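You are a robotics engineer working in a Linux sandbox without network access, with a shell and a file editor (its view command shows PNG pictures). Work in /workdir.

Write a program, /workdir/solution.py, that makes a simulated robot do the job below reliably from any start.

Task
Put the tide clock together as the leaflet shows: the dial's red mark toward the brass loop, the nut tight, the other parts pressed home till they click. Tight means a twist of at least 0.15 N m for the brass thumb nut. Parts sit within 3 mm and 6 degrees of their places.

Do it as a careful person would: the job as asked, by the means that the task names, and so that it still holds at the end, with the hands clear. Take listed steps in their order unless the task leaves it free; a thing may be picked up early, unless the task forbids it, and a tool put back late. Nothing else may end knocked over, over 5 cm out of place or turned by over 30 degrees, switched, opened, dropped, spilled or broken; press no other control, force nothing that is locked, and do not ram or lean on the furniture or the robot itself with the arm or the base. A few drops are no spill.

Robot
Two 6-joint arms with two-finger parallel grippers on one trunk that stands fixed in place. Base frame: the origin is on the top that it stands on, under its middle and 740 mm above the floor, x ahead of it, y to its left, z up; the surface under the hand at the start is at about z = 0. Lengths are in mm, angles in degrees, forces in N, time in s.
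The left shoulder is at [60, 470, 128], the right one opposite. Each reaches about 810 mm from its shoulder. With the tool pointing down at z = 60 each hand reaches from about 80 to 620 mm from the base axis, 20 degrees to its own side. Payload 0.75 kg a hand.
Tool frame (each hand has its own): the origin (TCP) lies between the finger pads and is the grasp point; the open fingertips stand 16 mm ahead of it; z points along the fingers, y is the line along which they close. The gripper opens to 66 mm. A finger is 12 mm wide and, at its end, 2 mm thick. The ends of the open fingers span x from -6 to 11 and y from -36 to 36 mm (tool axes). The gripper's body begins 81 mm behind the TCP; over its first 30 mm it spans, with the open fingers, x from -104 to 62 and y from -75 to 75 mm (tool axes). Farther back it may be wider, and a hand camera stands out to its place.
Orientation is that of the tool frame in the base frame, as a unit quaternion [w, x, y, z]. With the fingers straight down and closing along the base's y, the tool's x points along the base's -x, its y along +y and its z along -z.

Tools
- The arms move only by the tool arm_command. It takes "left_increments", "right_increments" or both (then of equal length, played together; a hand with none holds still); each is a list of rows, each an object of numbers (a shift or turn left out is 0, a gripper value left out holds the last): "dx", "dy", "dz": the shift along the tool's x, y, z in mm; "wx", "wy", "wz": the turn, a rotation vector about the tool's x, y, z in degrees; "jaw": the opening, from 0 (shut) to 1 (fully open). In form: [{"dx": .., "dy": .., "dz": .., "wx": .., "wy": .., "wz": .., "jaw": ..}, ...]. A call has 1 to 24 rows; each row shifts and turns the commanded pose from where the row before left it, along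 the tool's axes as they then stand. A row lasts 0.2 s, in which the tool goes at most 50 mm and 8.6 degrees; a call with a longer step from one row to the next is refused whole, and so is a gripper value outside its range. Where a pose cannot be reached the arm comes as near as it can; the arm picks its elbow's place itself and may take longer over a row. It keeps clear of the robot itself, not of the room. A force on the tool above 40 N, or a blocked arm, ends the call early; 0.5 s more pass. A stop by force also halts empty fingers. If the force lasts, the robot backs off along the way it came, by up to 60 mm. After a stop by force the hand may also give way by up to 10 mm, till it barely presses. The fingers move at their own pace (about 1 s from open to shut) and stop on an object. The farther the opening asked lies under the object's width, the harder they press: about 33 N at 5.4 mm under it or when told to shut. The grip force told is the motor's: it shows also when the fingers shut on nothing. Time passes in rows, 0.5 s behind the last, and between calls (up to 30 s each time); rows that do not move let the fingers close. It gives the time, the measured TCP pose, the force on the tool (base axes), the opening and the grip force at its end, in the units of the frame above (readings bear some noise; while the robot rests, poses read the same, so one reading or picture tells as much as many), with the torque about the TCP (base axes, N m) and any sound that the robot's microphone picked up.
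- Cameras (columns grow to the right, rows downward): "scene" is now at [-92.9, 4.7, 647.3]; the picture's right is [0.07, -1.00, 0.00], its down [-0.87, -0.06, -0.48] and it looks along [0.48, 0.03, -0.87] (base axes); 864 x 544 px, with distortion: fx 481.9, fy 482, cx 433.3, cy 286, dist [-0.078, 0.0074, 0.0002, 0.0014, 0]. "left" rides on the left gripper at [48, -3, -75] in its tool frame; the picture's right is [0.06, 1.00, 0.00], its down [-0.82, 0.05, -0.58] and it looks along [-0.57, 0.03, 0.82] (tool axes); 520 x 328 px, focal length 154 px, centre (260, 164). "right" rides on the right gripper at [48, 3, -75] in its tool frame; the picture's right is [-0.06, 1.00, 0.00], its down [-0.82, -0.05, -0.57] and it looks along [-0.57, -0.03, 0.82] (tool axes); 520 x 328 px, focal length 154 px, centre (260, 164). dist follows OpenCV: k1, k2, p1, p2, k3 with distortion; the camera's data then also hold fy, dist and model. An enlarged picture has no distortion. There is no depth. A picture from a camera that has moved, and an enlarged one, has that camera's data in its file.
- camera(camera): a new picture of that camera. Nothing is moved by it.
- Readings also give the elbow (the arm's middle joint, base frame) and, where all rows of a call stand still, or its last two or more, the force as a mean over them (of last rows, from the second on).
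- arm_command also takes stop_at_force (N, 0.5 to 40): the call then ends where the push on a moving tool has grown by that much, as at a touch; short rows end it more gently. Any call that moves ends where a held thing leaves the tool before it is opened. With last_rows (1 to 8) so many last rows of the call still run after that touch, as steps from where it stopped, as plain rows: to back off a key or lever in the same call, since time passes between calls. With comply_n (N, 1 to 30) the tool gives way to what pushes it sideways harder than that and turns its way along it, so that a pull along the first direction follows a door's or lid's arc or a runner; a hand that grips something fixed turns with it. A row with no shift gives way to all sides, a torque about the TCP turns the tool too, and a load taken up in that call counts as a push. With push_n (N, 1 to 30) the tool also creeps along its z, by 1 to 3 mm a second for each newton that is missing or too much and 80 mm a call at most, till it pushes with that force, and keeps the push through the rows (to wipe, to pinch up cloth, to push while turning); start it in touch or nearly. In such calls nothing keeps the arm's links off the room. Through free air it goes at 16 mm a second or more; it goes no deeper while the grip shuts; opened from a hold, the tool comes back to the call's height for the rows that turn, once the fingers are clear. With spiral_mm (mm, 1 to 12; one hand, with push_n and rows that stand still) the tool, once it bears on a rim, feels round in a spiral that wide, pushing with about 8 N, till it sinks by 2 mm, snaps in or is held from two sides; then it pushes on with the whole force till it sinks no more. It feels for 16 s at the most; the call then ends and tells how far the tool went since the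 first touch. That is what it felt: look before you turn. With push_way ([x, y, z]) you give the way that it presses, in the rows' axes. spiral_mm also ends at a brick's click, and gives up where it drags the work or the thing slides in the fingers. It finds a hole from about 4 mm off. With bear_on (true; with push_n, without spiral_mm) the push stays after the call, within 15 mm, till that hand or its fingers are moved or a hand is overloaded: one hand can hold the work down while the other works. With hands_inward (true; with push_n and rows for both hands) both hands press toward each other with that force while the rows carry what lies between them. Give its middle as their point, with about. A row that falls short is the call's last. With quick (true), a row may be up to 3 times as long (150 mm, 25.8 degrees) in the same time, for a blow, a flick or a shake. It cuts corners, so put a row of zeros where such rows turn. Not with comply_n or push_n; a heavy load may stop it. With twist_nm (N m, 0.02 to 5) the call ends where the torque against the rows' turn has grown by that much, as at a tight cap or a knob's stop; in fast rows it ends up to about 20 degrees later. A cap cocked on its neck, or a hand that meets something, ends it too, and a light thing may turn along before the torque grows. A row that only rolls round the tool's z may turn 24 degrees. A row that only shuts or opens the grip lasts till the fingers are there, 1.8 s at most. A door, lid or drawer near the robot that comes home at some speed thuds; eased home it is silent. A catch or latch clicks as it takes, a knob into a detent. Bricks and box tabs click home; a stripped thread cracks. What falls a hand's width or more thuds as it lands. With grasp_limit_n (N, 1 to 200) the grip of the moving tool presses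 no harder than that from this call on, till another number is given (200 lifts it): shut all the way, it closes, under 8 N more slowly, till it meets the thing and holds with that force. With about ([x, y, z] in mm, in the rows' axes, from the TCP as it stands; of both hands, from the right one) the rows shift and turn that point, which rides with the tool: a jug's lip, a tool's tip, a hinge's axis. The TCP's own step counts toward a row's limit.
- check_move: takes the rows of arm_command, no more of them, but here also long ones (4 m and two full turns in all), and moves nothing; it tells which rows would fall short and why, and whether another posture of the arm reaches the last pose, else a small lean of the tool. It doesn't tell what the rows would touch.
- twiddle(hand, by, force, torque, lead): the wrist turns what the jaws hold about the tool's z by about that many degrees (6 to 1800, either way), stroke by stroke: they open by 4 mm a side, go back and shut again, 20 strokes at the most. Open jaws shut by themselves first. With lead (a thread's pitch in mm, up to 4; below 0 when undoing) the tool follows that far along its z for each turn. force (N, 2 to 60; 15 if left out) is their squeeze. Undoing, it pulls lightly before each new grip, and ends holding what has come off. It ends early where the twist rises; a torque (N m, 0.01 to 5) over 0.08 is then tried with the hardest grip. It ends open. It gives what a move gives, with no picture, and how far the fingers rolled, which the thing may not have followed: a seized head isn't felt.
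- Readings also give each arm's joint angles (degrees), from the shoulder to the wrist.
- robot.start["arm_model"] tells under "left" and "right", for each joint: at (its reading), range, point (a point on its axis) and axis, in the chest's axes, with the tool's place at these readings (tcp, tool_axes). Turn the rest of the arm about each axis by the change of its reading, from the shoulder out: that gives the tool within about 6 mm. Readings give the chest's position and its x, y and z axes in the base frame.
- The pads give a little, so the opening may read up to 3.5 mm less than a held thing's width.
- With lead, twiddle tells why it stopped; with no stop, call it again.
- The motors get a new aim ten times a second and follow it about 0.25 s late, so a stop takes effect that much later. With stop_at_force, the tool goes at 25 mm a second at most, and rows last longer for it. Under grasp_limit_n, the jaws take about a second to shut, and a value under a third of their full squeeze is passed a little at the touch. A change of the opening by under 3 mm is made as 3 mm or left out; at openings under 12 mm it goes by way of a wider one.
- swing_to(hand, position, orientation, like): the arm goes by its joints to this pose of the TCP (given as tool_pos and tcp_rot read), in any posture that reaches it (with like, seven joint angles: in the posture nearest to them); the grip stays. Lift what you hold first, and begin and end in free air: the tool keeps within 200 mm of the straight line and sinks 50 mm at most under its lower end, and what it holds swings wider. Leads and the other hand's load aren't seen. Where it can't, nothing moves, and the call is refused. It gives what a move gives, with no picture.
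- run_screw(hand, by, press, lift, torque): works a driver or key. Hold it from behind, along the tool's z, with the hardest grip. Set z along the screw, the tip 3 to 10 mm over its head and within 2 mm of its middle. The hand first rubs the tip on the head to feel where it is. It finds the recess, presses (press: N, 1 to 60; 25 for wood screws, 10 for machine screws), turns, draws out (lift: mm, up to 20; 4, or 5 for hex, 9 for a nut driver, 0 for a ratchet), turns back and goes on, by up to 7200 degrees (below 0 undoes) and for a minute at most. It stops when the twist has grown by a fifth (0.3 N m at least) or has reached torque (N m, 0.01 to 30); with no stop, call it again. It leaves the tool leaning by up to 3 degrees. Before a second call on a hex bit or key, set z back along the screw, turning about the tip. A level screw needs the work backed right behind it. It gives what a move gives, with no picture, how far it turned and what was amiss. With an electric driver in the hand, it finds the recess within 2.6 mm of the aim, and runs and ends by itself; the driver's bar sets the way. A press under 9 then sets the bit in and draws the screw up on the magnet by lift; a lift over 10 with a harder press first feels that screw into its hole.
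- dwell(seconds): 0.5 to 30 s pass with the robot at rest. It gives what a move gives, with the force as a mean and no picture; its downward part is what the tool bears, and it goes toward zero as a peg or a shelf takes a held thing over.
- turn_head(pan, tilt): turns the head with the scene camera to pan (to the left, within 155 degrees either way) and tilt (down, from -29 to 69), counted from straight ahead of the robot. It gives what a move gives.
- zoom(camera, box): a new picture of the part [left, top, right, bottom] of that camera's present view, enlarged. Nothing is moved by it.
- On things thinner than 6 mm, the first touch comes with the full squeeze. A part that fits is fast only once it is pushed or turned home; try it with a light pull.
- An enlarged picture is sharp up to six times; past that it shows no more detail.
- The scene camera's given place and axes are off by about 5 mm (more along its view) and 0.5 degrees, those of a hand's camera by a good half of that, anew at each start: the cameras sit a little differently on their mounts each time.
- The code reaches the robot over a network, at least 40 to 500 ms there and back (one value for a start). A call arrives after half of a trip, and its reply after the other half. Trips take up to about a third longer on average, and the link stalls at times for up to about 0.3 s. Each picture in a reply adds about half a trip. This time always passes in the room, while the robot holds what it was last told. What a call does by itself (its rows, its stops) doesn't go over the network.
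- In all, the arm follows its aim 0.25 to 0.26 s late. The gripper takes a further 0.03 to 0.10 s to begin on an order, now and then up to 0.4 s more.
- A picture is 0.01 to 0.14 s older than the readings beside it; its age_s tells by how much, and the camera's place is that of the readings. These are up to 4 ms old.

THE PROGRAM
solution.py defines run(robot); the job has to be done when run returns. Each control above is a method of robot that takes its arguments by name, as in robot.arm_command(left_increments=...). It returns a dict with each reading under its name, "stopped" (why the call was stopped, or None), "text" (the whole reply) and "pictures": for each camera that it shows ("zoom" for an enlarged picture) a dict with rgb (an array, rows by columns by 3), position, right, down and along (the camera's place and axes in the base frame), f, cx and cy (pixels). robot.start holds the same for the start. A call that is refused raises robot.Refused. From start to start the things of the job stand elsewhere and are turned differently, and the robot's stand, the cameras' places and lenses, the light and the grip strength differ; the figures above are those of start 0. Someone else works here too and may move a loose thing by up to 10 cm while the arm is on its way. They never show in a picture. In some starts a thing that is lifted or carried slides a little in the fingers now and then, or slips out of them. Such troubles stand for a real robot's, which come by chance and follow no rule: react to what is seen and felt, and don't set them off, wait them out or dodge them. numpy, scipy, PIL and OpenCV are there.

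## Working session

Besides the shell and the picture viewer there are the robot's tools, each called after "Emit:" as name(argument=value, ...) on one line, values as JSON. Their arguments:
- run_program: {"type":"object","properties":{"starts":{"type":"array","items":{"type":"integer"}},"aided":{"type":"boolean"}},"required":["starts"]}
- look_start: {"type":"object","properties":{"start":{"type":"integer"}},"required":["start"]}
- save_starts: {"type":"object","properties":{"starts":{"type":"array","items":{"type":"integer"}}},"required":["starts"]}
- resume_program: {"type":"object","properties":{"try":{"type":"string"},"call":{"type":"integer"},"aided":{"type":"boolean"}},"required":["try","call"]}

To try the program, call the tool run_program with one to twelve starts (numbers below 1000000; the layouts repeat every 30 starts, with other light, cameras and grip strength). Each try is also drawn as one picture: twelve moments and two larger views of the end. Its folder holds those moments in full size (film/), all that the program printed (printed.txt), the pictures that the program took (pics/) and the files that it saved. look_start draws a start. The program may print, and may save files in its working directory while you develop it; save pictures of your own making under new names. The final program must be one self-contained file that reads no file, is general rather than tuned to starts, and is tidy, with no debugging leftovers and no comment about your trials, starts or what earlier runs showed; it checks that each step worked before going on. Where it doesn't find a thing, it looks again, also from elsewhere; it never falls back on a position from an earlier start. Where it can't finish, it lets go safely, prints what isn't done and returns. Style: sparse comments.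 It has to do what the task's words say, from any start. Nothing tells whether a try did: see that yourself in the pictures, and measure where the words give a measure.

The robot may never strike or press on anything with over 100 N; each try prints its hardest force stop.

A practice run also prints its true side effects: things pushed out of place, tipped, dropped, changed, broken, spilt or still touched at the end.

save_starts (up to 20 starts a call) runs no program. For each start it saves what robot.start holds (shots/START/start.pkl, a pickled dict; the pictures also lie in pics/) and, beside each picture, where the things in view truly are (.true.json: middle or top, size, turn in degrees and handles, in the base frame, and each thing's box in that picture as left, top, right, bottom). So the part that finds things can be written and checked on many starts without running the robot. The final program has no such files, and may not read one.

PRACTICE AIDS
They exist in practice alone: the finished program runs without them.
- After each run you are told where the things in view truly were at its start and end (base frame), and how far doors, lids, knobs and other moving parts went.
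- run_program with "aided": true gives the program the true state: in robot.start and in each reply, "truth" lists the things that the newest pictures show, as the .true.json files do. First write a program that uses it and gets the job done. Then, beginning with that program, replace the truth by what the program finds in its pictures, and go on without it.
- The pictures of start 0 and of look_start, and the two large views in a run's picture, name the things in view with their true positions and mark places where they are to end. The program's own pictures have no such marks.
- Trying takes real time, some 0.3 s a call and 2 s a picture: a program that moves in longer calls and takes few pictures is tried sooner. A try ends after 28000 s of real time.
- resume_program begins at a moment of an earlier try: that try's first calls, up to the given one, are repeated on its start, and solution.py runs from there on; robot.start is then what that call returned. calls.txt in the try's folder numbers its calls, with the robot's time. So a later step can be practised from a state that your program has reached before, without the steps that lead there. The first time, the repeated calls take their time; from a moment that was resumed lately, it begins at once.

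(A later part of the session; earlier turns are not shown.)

```bash
cd /workdir && cat src/i_job.py
```

```text
# ---------------------------------------------------------------- planning

Plan = namedtuple("Plan", "cost arm grip target")
NO_PLAN = Plan(np.inf, None, None, None)


class Planner(Bench):
    """Chooses arms, grips and places to put things down."""
    BODY = [(x, y, -81) for x in (-104, -21, 62) for y in (-75, 0, 75)]
    MAST = (-20, 0)
    room = None

    def effort(self, arm, T, twist=0.0):
        """How awkward a pose is: twisted, stretched, or with the gripper's body close to something."""
        q = arm.joints(T)
        if q is None:
            return np.inf
        roll, body = arm.sense * np.degrees(q[5]), apply(T, self.BODY)
        crowd = [max(room - np.linalg.norm(body[:, :2] - xy, axis=1).min(), 0) / 10
                 for xy, room in ((arm.shoulder[:2, 3], 90), (self.MAST, 60))]
        for part in self.parts if body[:, 2].min() < 90 else ():
            over = np.linalg.norm(body[:, :2] - part.T[:2, 3], axis=1) < part.radius + 20
            if part.known and part.parent is not arm and over.any():
                crowd.append(max(part.points()[:, 2].max() + 32 - body[over, 2].min(), 0) / 4)
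        return ((roll - twist) / 120) ** 2 + (roll / 160) ** 8 + (max(arm.span(T) - 560, 0) / 20) ** 2 + np.square(crowd).sum()

    def cramp(self, part, T):
        """How little room the open fingers have round a part, with the tool at T."""
        fingers = apply(T, [(x, side * (part.width / 2 + y), z) for side in SIDES for x in (-3, 9)
                            for y, z in ((1, 15), (part.gap / 2 + 3, 15), (part.gap / 2 + 10, 0), (part.gap / 2 + 17, -15))])
        cost = 2 * max((self.ground(fingers, part) - fingers[:, 2]).max(), 0)
        if T[2, 3] < 25:
            tips = apply(T, [(0, side * (part.width / 2 + 14), 10) for side in SIDES])
            cost += (np.maximum(16 - self.room[tuple(self.table.cells(tips).T)], 0) ** 2).sum() / 16
        return cost

    def swing(self, G, start, target):
        """The cost of turning a part that is held off its middle."""
        return (np.hypot(*G[:2, 3]) * wrap(yaw_of(target) - yaw_of(start)) / 4000) ** 2

    def plan(self, part, start, targets, clear):
        """The best way to take a part from start to one of the targets, coming in at the height clear over it."""
        best = NO_PLAN
        for arm in self.arms:
            known = {}
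            for cost, G in part.grips():
                cost += self.effort(arm, raised(start @ G, 25)) + self.cramp(part, start @ G)
                if cost > best.cost or arm.joints(start @ G) is None:
                    continue
                for target in targets:
                    goal = raised(target, clear) @ G
                    key = tuple(np.round(goal, 2).flat)
                    if key not in known:
                        known[key] = self.effort(arm, goal, part.twist)
                    plan = Plan(cost + known[key] + self.swing(G, start, target), arm, G, target)
                    best = min(best, plan, key=lambda plan: plan.cost)
        return best

    def plan_to_seat(self, part, start):
        return self.plan(part, start, [self.seat(part) @ turn for turn in part.turns()], part.gates[0] + 6)

    def spots(self, part):
        """Free places on the table, those that suit both arms first, each with the part's possible poses."""
        xy, spots = self.table.xy, []
        room = np.min([self.room * (np.abs(xy[..., 0] - 250) < 110)]
                      + [np.linalg.norm(xy - other.T[:2, 3], axis=-1) - other.radius
                         for other in self.parts if other is not part and other.known and not other.parent], axis=0)
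        far = np.max([np.linalg.norm(xy - arm.shoulder[:2, 3], axis=-1) for arm in self.arms], axis=0)
        far[room < min(part.radius + 18, room.max())] = np.inf
        while len(spots) < 6 and np.isfinite(far.min()):
            at = xy[np.unravel_index(np.argmin(far), far.shape)]
            spots.append([frame((*at, 0), yaw=yaw) @ part.stance() for yaw in range(0, 360, 20)])
            far[np.linalg.norm(xy - at, axis=-1) < 50] = np.inf
        return spots

    def plan_relay(self, part, limit):
        """A first leg after which the part gets to its seat at a cost under limit, or is righted; else None."""
        best = None
        for targets in self.spots(part):
            first = self.plan(part, part.T, targets, 20)
            if first.cost < limit:
                total = first.cost + (0 if part.fallen else self.plan_to_seat(part, first.target).cost)
                if total < limit:
                    best, limit = first, total
            if limit < 5:
                break
        return best


# ---------------------------------------------------------------- handling

class Handler(Planner):
    """Picks parts up, carries them and sets them down."""
    WAIT = {"left": (230, 400, 115), "right": (200, -280, 115)}
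    SLIPS = (sigmas(z=4), sigmas(x=4), sigmas(rx=5), sigmas(ry=8), sigmas(rz=7), sigmas(3, 0, 3, 3, 6, 5))

    def grasp(self, arm, part, T):
        """Shuts the fingers on a part at the tool pose T."""
        if not arm.settle(T, within=0.6) and np.linalg.norm(offset(T, arm.T)[:3]) > 2.5:
            raise Trouble(f"the fingers don't get round the {part.name}")
        arm.jaws(0)
        if abs(arm.opening - part.width + 1) > 3.5:
            arm.jaws(part.width + part.gap)
            raise Trouble(f"the fingers missed the {part.name}")
        local = inv(arm.T) @ part.T
        if part is not self.rim:
            local[1, 3] = 0
        droop = frame(PINCH, rot(X * np.radians(part.droop) * np.sign(local[1, 3]))) @ frame(-PINCH)
        part.put(droop @ local, sigmas(0.4, 0.4, 0.2), arm)
        part.shake(1.5 * part.wobble, PINCH)
        part.handled = True

    def regard(self, arm, part):
        """Finds how a held part lies in the fingers now; says False if it can't be made out."""
        if arm.opening < part.width - 6:
            raise Trouble(f"the {part.name} has slipped out")
        part.shake(part.wobble, PINCH)
        eyes = [self.scene] * (part is self.rim) + [arm.eye]
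        return any([self.look(eye, part, slips=self.SLIPS) for eye in eyes])

    def pick(self, arm, part, G):
        self.park(*[other for other in self.arms if other is not arm])
        if not arm.gauged:
            self.gauge(arm)
        self.fly(arm, part.aloft(part.T) @ G)
        for height, pace in ((24, 25), (13 if part.parent else 5, 10)):
            if not self.find(arm.eye, part):
                part.known = False
                raise Trouble(f"the {part.name} isn't where it was")
            if height == 24:
                arm.jaws(part.width + (part.gap if part.parent else 16))
            arm.go(raised(part.T @ G, height), pace)
        if part.parent:
            arm.settle(raised(part.T @ G, 13), within=0.8)
            self.lower(arm, part.T @ G, floor=0.0)
        else:
            arm.step(raised(part.T @ G, 2))
        lift = part.gates[0] + 4 if part.parent else 25
        self.grasp(arm, part, part.T @ G)
        arm.go(arm.within_reach(raised(arm.T, lift)), 10)
        if not (self.regard(arm, part) or part.fallen):
            raise Trouble(f"the {part.name} can't be made out in the fingers")

    def carry(self, arm, part, target):
        """Takes a held part to a height over target, keeping away from what stands behind the case."""
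        self.fly(arm, part.aloft(part.T) @ inv(part.local))
        beyond = part.T[0, 3] - self.case.T[0, 3]
        if beyond > 20:
            self.fly(arm, frame(-X * beyond) @ arm.T)
        self.fly(arm, part.aloft(target) @ inv(part.local))

    def lower(self, arm, goal, tip=np.eye(4), floor=-2.0):
        """Steps tip down over goal until it meets something or is at floor; gives its height."""
        stuck, clicks, height = 0, self.link.clicks, offset(arm.T @ tip, goal)[2]
        for _ in range(40):
            if stuck == 2 or height < floor + 0.8 or self.link.clicks > clicks:
                break
            arm.step(raised(goal, max(height - 2.5, floor)), tip)
            before, height = height, offset(arm.T @ tip, goal)[2]
            stuck = stuck + 1 if arm.force[2] > 3.5 and before - height < 0.5 else 0
        return height

    def set_down(self, arm, part, target):
        self.carry(arm, part, target)
        clear = 7 if self.regard(arm, part) else 15
        arm.go(raised(target, clear) @ inv(part.local), 15)
        self.lower(arm, target, part.local, 6 - clear)
        T, part.handled = part.T, tilt_of(target) > 5
        arm.jaws(part.width + part.gap)
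        self.lay(part, T, 2, 2)
        part.known = not part.handled
        arm.go(arm.within_reach(raised(arm.T, 20)), 8)

    def sight(self, arm):
        """Finds the case from over it."""
        self.case.shake(spread(0.3, 0, 0, 0.3))
        if self.held(arm) is self.dial:
            return self.find(self.scene, self.case, self.dial)
        return self.find_case(arm.eye) or self.find_case(self.scene)

    def review(self, arm, part):
        if not (self.sight(arm) and self.regard(arm, part)):
            raise Trouble(f"the case or the {part.name} can't be made out")

    def approach(self, arm, part):
        """Brings a held part over the case, wherever that is by now; gives the turn in which it will go on."""
        for _ in range(3):
            targets = [self.seat(part) @ turn for turn in part.turns()]
            costs = [self.effort(arm, raised(T, part.gates[0] + 2) @ inv(part.local), part.twist)
                     + self.swing(part.local, part.T, T) for T in targets]
            if not np.isfinite(min(costs)):
                break
            self.carry(arm, part, targets[np.argmin(costs)])
            if self.sight(arm):
                return part.turns()[np.argmin(costs)]
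            self.fly(arm, arm.hover(self.WAIT[arm.side], arm.twist))
            self.locate(self.case)
        raise Trouble(f"the {part.name} can't be brought over the case as it is held")

    def insert(self, arm, part):
        """Sets a held part on its seat, feeling round a little if it catches."""
        turn, gates = self.approach(arm, part), part.gates
        self.regard(arm, part)
        arm.go(arm.within_reach(raised(self.seat(part) @ turn, gates[0] + 5) @ inv(part.local)), 20)
        for k in range(8):
            self.review(arm, part)
            aside = 0.45 * k ** 0.5 * (k > 1) * np.array([np.cos(2.4 * k), np.sin(2.4 * k), 0])
            goal = frame(aside) @ self.seat(part) @ turn
            for gate, floor in zip(gates, gates[1:] + (-2,)):
                arm.settle(raised(goal, gate), part.local)
                height = self.lower(arm, goal, part.local, floor)
                if height > max(floor, part.rest) + part.slack and not self.link.clicks:
                    break
            else:
                return
            gates = (height + 2.5,) + tuple(gate for gate in part.gates if gate < height - 2)
            arm.glide(np.zeros(6))
            arm.step(raised(part.T, 2.5), part.local)
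        raise Trouble(f"the {part.name} doesn't go onto its seat")

    def align(self, arm, part):
        """Turns a part on the spindle until it points to the loop."""
        for _ in range(4):
            self.review(arm, part)
            yaw = self.miss(part).yaw
            if abs(yaw) < 1.5:
                break
            arm.step(nudged(part.T, sigmas(rz=-yaw)), part.local)

    def mount(self, part, height, doubt):
        """Takes a part to lie in the case at a height over its seat."""
        T = inv(self.case.T) @ part.T
        local = frame((*T[:2, 3], part.seat[2] + height), yaw=np.degrees(np.arctan2(T[1, 0], T[0, 0])))
        part.put(local, spread(0.8, doubt, doubt, 1.5 if part.period else 0.01), self.case)

    def release(self, arm, part):
        """Lets go of a part on its seat."""
        height = np.clip(self.miss(part).height, 0, part.rest)
        self.mount(part, *((0, 0.15) if self.link.clicks or not part.rest else (height, 1)))
        arm.glide(np.zeros(6))
        arm.jaws(part.width + part.gap)
        self.case.shake(spread(1.2, 0, 0, 1))

    def withdraw(self, arm, part):
        """Lifts the empty hand off the case and looks at the part that it has left there."""
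        arm.go(arm.within_reach(raised(arm.T, 15)), 5)
        self.rise(arm, 100)
        arm.jaws(arm.JAW)
        if self.find_case(arm.eye) and not self.find(arm.eye, part):
            part.known = self.link.clicks > 0 or part in (self.case, self.nut)

    def recover(self):
        """Frees the hands after a step that went wrong."""
        for arm in self.arms:
            part = self.held(arm)
            if part and (self.link.clicks or self.placed(part)):
                self.release(arm, part)
                self.withdraw(arm, part)
            elif part and arm.opening < part.width - 6:
                part.put(part.T, spread(1, 1, 1, 1))
                part.known = False
                arm.jaws(part.width + part.gap)
            elif part:
                arm.go(arm.within_reach(raised(arm.T, max(part.carry - part.T[2, 3], 0))), 8)
                targets = [target for spot in self.spots(part) for target in spot]
                self.set_down(arm, part, min(targets, key=lambda T: self.swing(part.local, part.T, T)
                                             + self.effort(arm, raised(T, 20) @ inv(part.local))))


# ---------------------------------------------------------------- the job

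class Job(Handler):
    WOUND = 160.0
    idle = (0.05,)

    def push(self, arms, loads, depth):
        """Bears down harder and harder until something clicks or the hands have sunk by depth."""
        starts = [arm.T for arm in arms]
        for load, (arm, start) in product(loads, zip(arms, starts)):
            sunk = start[2, 3] - arm.T[2, 3]
            if self.link.clicks or sunk > depth:
                break
            arm.step(raised(start, -sunk - 0.7), load=load)

    def press(self, part):
        """Presses a placed part home with the fingertips; the rim needs a hand on either side."""
        top = part.T[:3, 3] + Z * part.top
        if part is self.rim:
            ways = [unit((arm.shoulder[:3, 3] - top) * (1, 1, 0)) for arm in self.arms]
            way = unit(ways[0] - ways[1])
            hands = [(arm, pointing(top + 75 * out, np.degrees(np.arctan2(-out[1], -out[0])), 28))
                     for arm, out in ((self.right, -way), (self.left, way))]
        else:
            hands = [min(((arm, pointing(top, yaw_of(self.case.T) + yaw, lean)) for arm in self.arms
                          for yaw in range(0, 360, 90) for lean in part.leans),
                         key=lambda hand: self.effort(hand[0], raised(hand[1], 30)) + (180 - tilt_of(hand[1])) / 10)]
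        arms = [arm for arm, _ in hands]
        for arm in arms:
            if not arm.gauged:
                self.gauge(arm)
                self.park(arm)
        for arm, T in hands:
            self.fly(arm, raised(T, 45))
            if not (self.sight(arm) and self.find(arm.eye, part)):
                raise Trouble(f"the {part.name} isn't where it was")
            T[:3, 3] += part.T[:3, 3] + Z * part.top - top
            arm.jaws(26 if part is self.movement else 0)
            arm.go(raised(T, 9), 10)
            arm.settle(raised(T, 3.5), within=0.7)
        for height, (arm, T) in product((1.5, 0, -1), hands):
            arm.step(raised(T, height))
        self.push(arms, np.arange(5, 22, 3) if part is self.rim else np.arange(6, 31, 4), part.rest + 3)
        self.mount(part, *((0, 0.15) if self.link.clicks else (part.rest / 2, 1 + part.rest / 2)))
        for arm in arms:
            arm.glide(np.zeros(6))
        for arm in arms:
            arm.go(arm.within_reach(raised(arm.T, 20)), 8)
        self.park(*arms[:-1])
        self.withdraw(arms[-1], part)

    def take_nut(self, arm):
        """Winds the open hand back, notes the torque of the bare wrist, and grips the nut on the spindle."""
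        arm.roll(-self.WOUND - 10 - arm.twist)
        for _ in range(2):
            arm.roll(4)
            self.idle += (arm.roll_torque,)
        if not (self.sight(arm) and self.find(arm.eye, self.nut)):
            raise Trouble("the nut isn't where it was")
        self.grasp(arm, self.nut, arm.hover(self.nut.T[:3, 3] + Z * (TIP[2] - 4), arm.twist) @ frame(-0.7 * X))

    def stroke(self, arm, height):
        """Turns the held nut, in small steps near the dial, and bears on it so that the case stands still."""
        arm.glide(np.zeros(6), load=12)
        top, twists = arm.T[2, 3], [0.0] * 8
        arm.roll(np.clip((height - 0.6) / self.nut.pitch * 360, 0, self.WOUND - arm.twist))
        while arm.twist < self.WOUND - 5 and top - arm.T[2, 3] < 3 and not self.nut.fast:
            arm.roll(4 if max(twists[-2:]) > 0.09 else 10)
            twists.append(arm.roll_torque - np.mean(self.idle))
            self.nut.fast = any(np.mean(twists[-n:]) > tight for n, tight in ((1, 0.3), (2, 0.21), (8, 0.17)))

    def screw(self, arm):
        """Runs the held nut down until it is tight."""
        nut = self.nut
        for _ in range(14):
            height, start = min(self.miss(nut).height, nut.rest), arm.twist
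            if np.hypot(*nut.local[:2, 3]) < 2.2 and tilt_of(arm.T) > 176:
                self.stroke(arm, height)
            height = 0 if nut.fast else max(height - (arm.twist - start) / 360 * nut.pitch, 0)
            self.release(arm, nut)
            nut.put(inv(self.case.T) @ raised(self.seat(nut), height), spread(0.3, 0.3, 0.2, 0.01), self.case)
            self.dial.shake(spread(0.1, 0, 0, 1))
            if nut.fast:
                return self.withdraw(arm, self.case)
            self.take_nut(arm)
        raise Trouble("the nut doesn't get tight")

    def fasten_nut(self):
        """Takes hold of a nut that is on the spindle already, and screws it down."""
        over = self.nut.T[:3, 3] + Z * 45
        arm = min(self.arms, key=lambda arm: self.effort(arm, arm.hover(over)))
        if not arm.gauged:
            self.gauge(arm)
        self.fly(arm, arm.hover(over + Z * 8, -self.WOUND))
        if not (self.sight(arm) and self.find(arm.eye, self.nut)):
            raise Trouble("the nut isn't where it was")
        arm.jaws(self.nut.width + self.nut.gap)
        arm.go(arm.hover(self.nut.T[:3, 3] + Z * (TIP[2] + 2), -self.WOUND), 10)
        self.take_nut(arm)
        self.screw(arm)

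    def bring(self, part):
        """Takes a part to its seat, or sets it down so that it can be taken there."""
        self.room = self.table.room(part.points())
        plan = NO_PLAN if part.fallen else self.plan_to_seat(part, part.T)
        relay = self.plan_relay(part, plan.cost - 6) if plan.cost > 9 else None
        if not (relay or plan.arm):
            raise Trouble(f"the {part.name} is out of reach")
        _, arm, G, target = relay or plan
        self.pick(arm, part, G)
        if relay:
            return self.set_down(arm, part, target)
        self.insert(arm, part)
        if part is self.nut:
            return self.screw(arm)
        if isinstance(part, Pointer) and not self.link.clicks:
            self.align(arm, part)
        if part.clicks and part is not self.rim:
            self.push([arm], (5, 10, 14, 18, 21), max(self.miss(part).height, 1) + 2)
        self.release(arm, part)
        self.withdraw(arm, part)

    def install(self, part):
        """Looks at how things stand and does the next thing, until the part is fast in its place."""
        self.link.clicks = presses = 0
        for _ in range(12):
            try:
                self.recover()
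                self.park(*self.arms)
                self.turn_head(self.pan)
                if not part.known:
                    self.locate(part)
                self.locate(self.case)
                if not part.parent:
                    self.locate(part)
                ready = part.parent is self.case and self.placed(part)
                if part.fast or (self.link.clicks if part.clicks else ready and part is self.dial):
                    part.fast = True
                    return
                if not ready or presses == 2:
                    presses = 0
                    self.bring(part)
                elif part is self.nut:
                    self.fasten_nut()
                else:
                    presses += 1
                    self.press(part)
            except Trouble as trouble:
                print(f"{part.name}: {trouble}")
        raise Trouble(f"the {part.name} could not be fitted")

    def prepare(self):
        self.park(*self.arms)
        for arm in self.arms:
            arm.eye.find_fingers()
        self.turn_head(self.PANS[0])
        for part in (self.case, self.dial, self.rim, self.movement, self.cell, self.hand, self.nut):
            self.survey(self.scene, self.table, part)

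    def assemble(self):
        for part in self.parts[1:]:
            if not part.fast:
                self.install(part)
            if part is self.dial:
                self.case.close()

    def leave(self):
        """Frees and parks the hands, and tells how the job stands."""
        for _ in range(3):
            try:
                self.recover()
                self.park(*self.arms)
                break
            except Trouble as trouble:
                print(trouble)
        undone = [part.name for part in self.parts[1:] if not (part.fast and self.placed(part))]
        print("Not done: " + ", ".join(undone) if undone else "The clock is together.")


def run(robot):
    job = Job(robot)
    try:
        job.prepare()
        job.assemble()
    except Trouble as trouble:
        print(trouble)
    job.leave()
```

```bash
cd /workdir && cat src/a_geom.py src/b_shape.py src/c_parts.py src/d_view.py
```

```text
"""Puts the tide clock together: cell, movement, dial, nut, hand, rim."""
from collections import namedtuple
from itertools import product

import cv2
import numpy as np
from scipy.optimize import linprog
from scipy.spatial.transform import Rotation

X, Y, Z = np.eye(3)


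def rot(v):
    return cv2.Rodrigues(np.asarray(v, float))[0]


def rotvec(R):
    return Rotation.from_matrix(R).as_rotvec()


def frame(p=(0, 0, 0), R=None, yaw=0.0):
    T = np.eye(4)
    T[:3, :3] = rot(Z * np.radians(yaw)) if R is None else R
    T[:3, 3] = p
    return T


def inv(T):
    return frame(-T[:3, :3].T @ T[:3, 3], T[:3, :3].T)


def apply(T, P):
    return np.asarray(P, float) @ T[:3, :3].T + T[:3, 3]


def nudged(T, d):
    """T shifted by d[:3] and turned by d[3:] about its own origin, in base axes."""
    return frame(T[:3, 3] + d[:3], rot(d[3:]) @ T[:3, :3])


def offset(A, B):
    """The nudge that takes B to A."""
    return np.r_[A[:3, 3] - B[:3, 3], rotvec(A[:3, :3] @ B[:3, :3].T)]


def down(p, yaw):
    """The tool at p with its fingers straight down."""
    return frame(p, yaw=yaw) @ np.diag([-1.0, 1, -1, 1])


def raised(T, dz):
    return frame(T[:3, 3] + Z * dz, T[:3, :3])


def yaw_of(T):
    return np.degrees(np.arctan2(T[1, 0] - T[0, 1], T[0, 0] + T[1, 1]))


def tilt_of(T):
    return np.degrees(np.arccos(np.clip(T[2, 2], -1, 1)))


def wrap(angle, period=360.0):
    return (angle + period / 2) % period - period / 2


def unit(v):
    return v / np.maximum(np.linalg.norm(v, axis=-1, keepdims=True), 1e-12)


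def sigmas(x=0.0, y=0.0, z=0.0, rx=0.0, ry=0.0, rz=0.0):
    return np.r_[x, y, z, np.radians([rx, ry, rz])]


def spread(xy, z, tilt, yaw):
    return sigmas(xy, xy, z, tilt, tilt, yaw)


# ---------------------------------------------------------------- edge models

# What the inner side of an edge looks like beside its outer side.
DARK, LIGHT, RED, BLUE, GOLD, WARM, ANY = range(7)


class Shape:
    """Edge samples and upright solids of a part, in the part's own frame."""

    def __init__(self):
        self.rows, self.rods, self.blocks, self.tubes = [], [], [], []
        self.table = None

    def add(self, P, along, out, n1, n2, kind, drawn):
        P = np.atleast_2d(P)
        cols = [np.broadcast_to(v, P.shape) for v in (P, along, out, n1, n2)]
        self.rows.append(np.hstack(cols + [np.tile([kind, drawn], (len(P), 1))]))
        self.table = None

    def line(self, a, b, out, kind, n, faces=None):
        a, b = np.array(a, float), np.array(b, float)
        s = (np.arange(n)[:, None] + 1.0) / (n + 1)
        self.add(a + s * (b - a), unit(b - a), out, *(faces or (Z, Z)), kind, faces is None)

    def polygon(self, corners, z, kind, n):
        """A flat outline, counter-clockwise."""
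        for a, b in zip(corners, corners[1:] + corners[:1]):
            self.line((*a, z), (*b, z), unit(np.array([b[1] - a[1], a[0] - b[0], 0.0])), kind, n)

    def circle(self, r, centre, kind, n, side=1, face=1, drawn=False, axis=Z):
        """A cylinder's rim: side -1 for a bore, face -1 for its lower end."""
        a = (np.arange(n)[:, None] + 0.5) * 2 * np.pi / n
        u = np.roll(axis, 1)
        radial = np.cos(a) * u + np.sin(a) * np.cross(axis, u)
        out = side * radial + (0 if drawn else face * axis)
        self.add(centre + r * radial, np.cross(axis, radial), out, face * axis, side * radial, kind, drawn)

    def rod(self, r, a, b, kind, n):
        self.rods.append((r, np.array(a, float), np.array(b, float), kind, n))

    def block(self, lo, hi, kind=None, n=(3, 3, 1)):
        lo, hi = np.minimum(lo, hi), np.maximum(lo, hi)
        self.blocks.append((lo, hi))
        if kind is None:
            return
        for i in range(3):
            j, k = (i + 1) % 3, (i + 2) % 3
            for sj in (-1, 1):
                for sk in (-1, 1):
                    a = lo.astype(float)
                    a[j], a[k] = (hi if sj > 0 else lo)[j], (hi if sk > 0 else lo)[k]
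                    b = a.copy()
                    b[i] = hi[i]
                    faces = sj * np.eye(3)[j], sk * np.eye(3)[k]
                    self.line(a, b, faces[0] + faces[1], kind, n[i], faces)

    def tube(self, r_in, r_out, z0, z1):
        self.tubes.append((r_in, r_out, z0, z1))

    def top(self, P):
        """The height of the solids over each point, or -inf."""
        xy, r = P[:, :2], np.hypot(P[:, 0], P[:, 1])
        return np.max([np.where(((xy > lo[:2]) & (xy < hi[:2])).all(1), hi[2], -np.inf) for lo, hi in self.blocks]
                      + [np.where((r >= r_in) & (r < r_out), z1, -np.inf) for r_in, r_out, _, z1 in self.tubes], axis=0)

    def hides(self, P, eye, margin=0.0):
        ray, grow = unit(eye - P), np.array([margin, margin, 0])
        ray[ray == 0] = 1e-9
        hidden = np.zeros(len(P), bool)

        def crossing(lo, hi):
            a, b = (lo - grow - P) / ray, (hi + grow - P) / ray
            return np.minimum(a, b).max(1).clip(0.6), np.maximum(a, b).min(1)

        for lo, hi in self.blocks:
            hidden |= np.less(*crossing(lo, hi))
        for r_in, r_out, z0, z1 in self.tubes:
            near, far = crossing((-r_out, -r_out, z0), (r_out, r_out, z1))
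            r = np.linalg.norm(P[:, :2] + np.linspace(near, far, 3 + int((z1 - z0) / 1.5))[..., None] * ray[:, :2], axis=-1)
            hidden |= (near < far) & ((r > r_in - margin - (r_in == 0)) & (r < r_out + margin)).any(0)
        return hidden

    def samples(self, eye):
        """Points, tangents, outward directions, kinds, and which of them show from eye."""
        if self.table is None:
            self.table = np.vstack(self.rows)
        rows = [self.table]
        for r, a, b, kind, n in self.rods:
            axis = unit(b - a)
            to_eye = eye - a - axis * ((eye - a) @ axis)
            c = min(r / np.linalg.norm(to_eye), 1.0)
            for side in (-1, 1):
                out = c * unit(to_eye) + side * np.sqrt(1 - c * c) * np.cross(axis, unit(to_eye))
                P = a + (np.arange(n)[:, None] + 1.0) / (n + 1) * (b - a) + r * out
                rows.append(np.hstack([P, np.tile(np.r_[axis, out, to_eye, to_eye, kind, 1], (n, 1))]))
        t = np.vstack(rows)
        P, sight = t[:, :3], eye - t[:, :3]
        f1, f2 = (t[:, 9:12] * sight).sum(1) > 0, (t[:, 12:15] * sight).sum(1) > 0
        shows = np.where(t[:, 16] > 0, f1, f1 != f2) & ~self.hides(P, eye, -0.25)
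        return P, t[:, 3:6], t[:, 6:9], t[:, 15].astype(int), shows



# ---------------------------------------------------------------- the kit's outlines
# Each frame lies under the part's axis, the cell's on it. The loop, the red mark and the
# hand's tip lie toward +y, the cell's gold end toward +x.

SIDES = (-1, 1)


def case_shape(bare=True):
    s = Shape()
    s.tube(0, 74.4, 10.4, 11.4)
    s.tube(74.4, 85, 0, 36)
    s.tube(74.4, 79, 36, 41)
    s.circle(85, Z * 36, WARM, 90)
    s.circle(85, Z * 4, WARM, 90, face=-1)
    for r, side, n in ((15.8, 1, 28), (8.9, -1, 16)):
        s.circle(r, np.array([0, 99, 32.8]), GOLD, n, side)
        s.circle(r, np.array([0, 99, 28.2]), GOLD, n, side, -1)
    if not bare:
        return s
    s.circle(74.4, Z * 41, LIGHT, 90, side=-1, drawn=True)
    s.block((-26, 43, 11.4), (26, 58, 12.6))
    for a in SIDES:
        for b in SIDES:
            s.block((a * 27.7, b * 16.2, 11.4), (a * 30.9, b * 30.9, 17.6), DARK, (1, 5, 1))
            s.block((a * 16.2, b * 27.7, 11.4), (a * 30.9, b * 30.9, 17.6), DARK, (5, 1, 1))
            s.block((a * 15.1, 50.5 + b * 7.5, 11.4), (a * 20.9, 50.5 + b * 10.3, 17.2), DARK, (2, 1, 1))
        s.block((a * 26.3, 43.5, 11.4), (a * 29.3, 57.5, 23))
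        s.polygon([(a * 38 + u * 6.1, 47.5 + v * 6.1) for u, v in ((-1, -1), (1, -1), (1, 1), (-1, 1))], 11.4, BLUE, 4)
        for z, face in ((12.6, Z), (11.4, -Z)):
            s.line((-14, 50.5 + a * 7.5, z), (14, 50.5 + a * 7.5, z), a * Y + face, DARK, 8, (face, a * Y))
    return s


def cell_shape():
    s, axis = Shape(), np.zeros(3)
    s.block((-25, -5, -5), (23.6, 5, 5))
    s.rod(6.8, axis - X * 25, axis + X * 8.9, BLUE, 16)
    s.rod(6.8, axis + X * 8.9, axis + X * 23.6, GOLD, 7)
    s.circle(6.8, axis - X * 25, BLUE, 24, face=-1, axis=X)
    s.circle(6.8, axis + X * 23.6, GOLD, 24, axis=X)
    a = np.linspace(0, 2 * np.pi, 24, endpoint=False)[:, None]
    radial = np.cos(a) * Y + np.sin(a) * Z
    s.add(axis + X * 8.9 + 6.8 * radial, np.cross(X, radial), X, radial, radial, BLUE, True)
    return s


def movement_shape():
    s = Shape()
    s.block((-26.75, -26.75, 0.2), (26.75, 26.75, 16.9), DARK, (16, 16, 4))
    s.tube(0, 3.9, 17, 37.3)
    s.tube(0, 2, 37.3, 46)
    s.rod(3.9, Z * 17, Z * 37.3, GOLD, 8)
    s.circle(3.9, Z * 17, GOLD, 14, face=-1)
    s.circle(3.9, Z * 37.3, GOLD, 14)
    s.rod(2, Z * 39, Z * 45.6, ANY, 3)
    return s


def dial_shape():
    s = Shape()
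    s.tube(0, 73, 0, 3.2)
    s.tube(0, 11.8, 3.2, 12)
    s.circle(70.8, Z * 3.2, DARK, 72, drawn=True)
    s.circle(69.7, Z * 3.2, DARK, 72, side=-1, drawn=True)
    s.polygon([(-11.65, 45.1), (11.65, 45.1), (0, 69.7)], 3.2, RED, 10)
    s.circle(11.8, Z * 12, GOLD, 32)
    s.circle(11.8, Z * 3.2, GOLD, 32, face=-1)
    s.rod(11.8, Z * 3.2, Z * 12, GOLD, 2)
    s.circle(4.35, Z * 12, ANY, 16, side=-1, drawn=True)
    return s


def nut_shape():
    s = Shape()
    s.tube(0, 13.5, 0, 7.5)
    s.circle(13.5, Z * 7.5, ANY, 72)
    s.circle(13.5, Z * 0, ANY, 72, face=-1)
    s.rod(13.5, Z * 0, Z * 8, ANY, 2)
    s.circle(4.3, Z * 8, ANY, 28, side=-1, drawn=True)
    return s


def hand_shape():
    s = Shape()
    s.tube(0, 7.4, 0, 11.4)
    s.block((-3, -20, 0.2), (3, 28, 1.3))
    s.circle(7.4, Z * 11.4, RED, 28)
    s.circle(7.4, Z * 0, RED, 28, face=-1)
    s.rod(7.4, Z * 0, Z * 11.4, RED, 3)
    edges = [((-5.2, -20), (5.2, -20), -Y, 6), ((-0.6, 58.2), (0.6, 58.2), Y, 2)]
    for a in SIDES:
        edges += [((a * 4.1, 8), (a * 1.4, 58.2), a * X, 22), ((a * 3.5, -8), (a * 5.2, -20), a * X, 6)]
    for (p, q, out, n), (z, face) in product(edges, ((1.3, Z), (0.2, -Z))):
        s.line((*p, z), (*q, z), out + face, RED, n, (face, out))
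    return s


def rim_shape():
    s = Shape()
    s.tube(76, 84, 7, 15)
    s.circle(86, Z * 16, BLUE, 90)
    s.circle(85.85, Z * 0, BLUE, 90, face=-1)
    s.circle(75.9, Z * 18, BLUE, 90, side=-1)
    s.circle(73.9, Z * 5.8, BLUE, 90, side=-1, face=-1)
    return s


def finger_shape(opening):
    """The outline of both fingers as the hand's camera sees it, in the tool frame."""
    s = Shape()
    for a in SIDES:
        tip, inner, back, top, heel = ((x, a * (opening / 2 + y), z) for x, y, z in (
            (8.28, 2.1, 15.84), (8.28, 0, 15.84), (-1.57, 0, 15.74), (14.44, 15.7, -15), (-12, 2.7, -15)))
        for p, q, out, n in ((tip, top, X + Z, 14), (tip, inner, X + Z, 2),
                             (inner, back, Z - a * Y, 10), (back, heel, -X - a * Y, 14)):
            s.line(p, q, out, DARK, n, (-Z, Z))
    return s


def finger_hulls(opening):
    lower = [(9.5, -0.7, 16.5), (9.5, 3, 16.5), (-3, -0.7, 16.5), (15.5, 17, -14), (-14, 2, -15),
             (-26, 5, -50), (20, 32, -40), (-26, 32, -50)]
    upper = [(23, 2, -25), (23, 32, -25), (23, 2, -62), (23, 32, -62), (-20, 4, -50), (-20, 32, -50)]
    return [(np.array(P) + Y * opening / 2) * (1, a, 1) for a in SIDES for P in (lower, upper)]

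# ---------------------------------------------------------------- pictures

CHANNELS = np.array([[-1.1, -0.3, 0.5], [1 / 3, 1 / 3, 1 / 3], [1, -0.5, -0.5],
                     [-1, 0, 1], [0.3, 0.7, -1], [1, 0, -1]], np.float32)


def camera_pose(pic):
    R = np.array([pic["right"], pic["down"], pic["along"]], float).T
    return frame(pic["position"], Rotation.from_matrix(R).as_matrix())


class View:
    """A picture, with the best known pose of its camera and what stands in the way."""

    def __init__(self, pic, T=None):
        self.rgb = np.asarray(pic["rgb"], np.float32)
        self.h, self.w = self.rgb.shape[:2]
        self.f = np.array([pic["f"], pic.get("fy", pic["f"])])
        self.centre = np.array([pic["cx"], pic["cy"]]) - 0.5
        self.dist = pic.get("dist")
        self.T = camera_pose(pic) if T is None else T
        self.mask = np.zeros((self.h, self.w), np.uint8)
        self.smooth = cv2.GaussianBlur(self.rgb, (0, 0), 0.7)

    def project(self, P):
        C = apply(inv(self.T), P)
        xy = C[..., :2] / np.maximum(C[..., 2:], 1e-3)
        if self.dist is not None:
            k1, k2, p1, p2 = self.dist[:4]
            x, y = np.clip(xy[..., 0], -2, 2), np.clip(xy[..., 1], -2, 2)
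            r2 = x * x + y * y
            g = 1 + k1 * r2 + k2 * r2 * r2
            xy = np.stack([x * g + 2 * p1 * x * y + p2 * (r2 + 2 * x * x),
                           y * g + 2 * p2 * x * y + p1 * (r2 + 2 * y * y)], -1)
        return xy * self.f + self.centre

    def scale(self, p):
        """Pixels per mm at p."""
        return self.f[0] / max(apply(inv(self.T), p)[2], 20.0)

    def free(self, uv, border=3):
        u, v = np.round(uv).astype(int).T
        inside = (u >= border) & (u < self.w - border) & (v >= border) & (v < self.h - border)
        return inside & (self.mask[v.clip(0, self.h - 1), u.clip(0, self.w - 1)] == 0)

    def blank(self, P):
        """Leaves out the convex hull of the points P."""
        uv = self.project(P).clip(-20000, 20000)
        cv2.fillConvexPoly(self.mask, cv2.convexHull(np.round(uv).astype(np.int32)), 1)

    def outline(self, shape, T, others=()):
        """The visible samples of a shape at T: base points, pixels, outward normals, kinds."""
        eye = self.T[:3, 3]
        P, along, out, kind, shows = shape.samples(apply(inv(T), eye))
        P, along, out = apply(T, P), along @ T[:3, :3].T, out @ T[:3, :3].T
        for other, To in others:
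            shows &= ~other.hides(apply(inv(To), P), apply(inv(To), eye), 1.0)
        uv = self.project(P)
        normal = unit(self.project(P + 0.1 * along) - uv)[:, ::-1] * [1, -1]
        normal *= np.where(((self.project(P + 0.1 * out) - uv) * normal).sum(1) < 0, -1, 1)[:, None]
        keep = shows & self.free(uv)
        return P[keep], uv[keep], normal[keep], kind[keep]

    def edges(self, uv, normal, kind, radius):
        """For each sample, the distance along its normal to the best edge, and that edge's worth."""
        s = np.arange(-np.ceil(radius) - 3, np.ceil(radius) + 3.1, 0.5)
        line = uv[:, None] + s[None, :, None] * normal[:, None]
        tangent = (normal[:, ::-1] * [1, -1])[:, None]
        rgb = sum(cv2.remap(self.smooth, (line + k * tangent).astype(np.float32), None,
                            cv2.INTER_LINEAR, borderMode=cv2.BORDER_REPLICATE) for k in (-1.5, 0, 1.5)) / 3
        lg = np.log(rgb + 14)
        step = lg[:, :-6] - lg[:, 6:]
        signed = np.einsum("nsc,nc->ns", step, CHANNELS[np.minimum(kind, WARM)])
        strength = np.where((kind == ANY)[:, None], 0.7 * np.linalg.norm(step, axis=2), signed)
        slope = np.linalg.norm(rgb[:, 2:-4] - rgb[:, 4:-2], axis=2)
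        s = s[3:-3]
        mid = slope[:, 1:-1]
        peak = (mid >= slope[:, :-2]) & (mid > slope[:, 2:])
        worth = np.tanh(np.maximum(strength[:, 1:-1] - 0.04, 0) / 0.3) * peak
        i = np.argmax(worth * np.exp(-0.7 * (s[1:-1] / radius) ** 2), axis=1)
        n = np.arange(len(uv))
        a, b, c = slope[n, i], slope[n, i + 1], slope[n, i + 2]
        fine = np.clip(0.5 * (a - c) / np.minimum(a - 2 * b + c, -1e-6), -0.5, 0.5)
        return s[i + 1] + 0.5 * fine, worth[n, i]

    def jacobian(self, P, normal, origin):
        """Pixels along the normals for a nudge of the points P about origin."""
        uv = self.project(P)
        g = np.stack([((self.project(P + 0.05 * e) - uv) * normal).sum(1) / 0.05 for e in np.eye(3)], 1)
        return np.hstack([g, np.cross(P - origin, g)])


class Fit:
    """What pictures say about a pose: rows @ (nudge of T) = values, each with unit noise."""

    def __init__(self, T, rows=np.zeros((0, 6)), values=(), kinds=(), misses=()):
        self.T, self.rows, self.values, self.kinds = T, rows, np.array(values), np.array(kinds)
        self.met = np.abs(misses) < 3
        self.support = self.met.mean() if len(misses) else 0.0
        self.merit = np.sum(1 / (1 + np.square(misses) / 4) - 0.3)

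    def share(self, kind, unseen=0.0):
        """The support among the edges of one kind, or unseen if too few of them show."""
        met = self.met[self.kinds == kind]
        return met.mean() if len(met) > 5 else unseen


def search(view, shape, starts, reach, others=()):
    """Slides the outline of each start over the picture to where it matches; gives the poses, the best first."""
    px = view.scale(starts[0][:3, 3])
    k = min(1.0, 0.9 / px, 45 / (reach * px))
    small = cv2.resize(view.rgb, None, fx=k, fy=k, interpolation=cv2.INTER_AREA)
    lg = np.log(cv2.GaussianBlur(small, (0, 0), 0.9) + 14)
    n = int(np.ceil(reach * px * k))
    gx, gy = (np.pad(cv2.Sobel(lg, cv2.CV_32F, *d) * 0.4, ((n, n + 1), (n, n + 1), (0, 0))) for d in ((1, 0), (0, 1)))
    matches = [(-np.inf, starts[len(starts) // 2])]
    for T in starts:
        _, uv, normal, kind = view.outline(shape, T, others)
        if len(uv) < 8:
            continue
        pick = np.unique(np.linspace(0, len(uv) - 1, 160).astype(int))
        total = np.zeros((2 * n + 1, 2 * n + 1), np.float32)
        for (u, v), (nu, nv), kd in zip(np.round((uv[pick] + 0.5) * k - 0.5).astype(int),
                                        normal[pick].astype(np.float32), kind[pick]):
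            box = np.s_[v:v + 2 * n + 1, u:u + 2 * n + 1]
            g = -nu * gx[box] - nv * gy[box]
            total += np.tanh((0.5 * np.sqrt((g * g).sum(2)) if kd == ANY else g @ CHANNELS[kd]) / 0.3)
        v, u = np.unravel_index(np.argmax(total), total.shape)
        middle = T[:3, 3].copy()
        aim = view.project(middle) + (np.array([u, v]) - n) / k
        for _ in range(3):
            here = view.project(middle)
            J = np.stack([view.project(middle + e) - here for e in (X, Y)], 1)
            middle[:2] += np.linalg.lstsq(J, aim - here, rcond=None)[0]
        matches.append(((total[v, u] / len(pick) - 0.15) * len(uv), frame(middle, T[:3, :3])))
    return [T for _, T in sorted(matches, key=lambda match: -match[0])]


def fit(view, shape, T, prior, cov, others=(), radii=(3, 2, 1.4, 1, 0.6)):
    """Draws a shape onto the edges in the view, starting at T; cov says how well prior is known.

    The first unknown is how far blur has swollen the outline, the other six are the nudge.
    """
    stiff = np.eye(7)
    stiff[1:, 1:] = np.linalg.inv(cov + np.diag(spread(0.01, 0.01, 0.01, 0.01) ** 2))
    for radius in radii:
        P, uv, normal, kind = view.outline(shape, T, others)
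        if len(P) < 8:
            return Fit(T)
        px = view.scale(T[:3, 3])
        r, noise = max(radius * px, 2.0), np.hypot(0.35, 0.07 * px)
        d, worth = view.edges(uv, normal, kind, r)
        J, d = np.c_[np.ones(len(P)), view.jacobian(P, normal, T[:3, 3]) / noise], d / noise
        step = np.zeros(7)
        for width in (0.6, 0.45, 0.3, 0.3):
            w = min(0.5, 40 / len(d)) * worth / (1 + ((d - J @ step) / max(width * r / noise, 1.5)) ** 2) ** 2
            step = np.linalg.solve(J.T @ (w[:, None] * J) + stiff, J.T @ (w * d) + stiff @ np.r_[0, offset(prior, T)])
        T = nudged(T, step[1:])
    left = d - J @ step
    Q, R = np.linalg.qr(np.vstack([np.sqrt(w)[:, None] * J, stiff[0]]))
    values = Q.T @ np.r_[np.sqrt(w) * left, -step[0]]
    return Fit(T, R[1:, 1:], values[1:], kind, np.where(worth > 0.15, left, np.inf))
```

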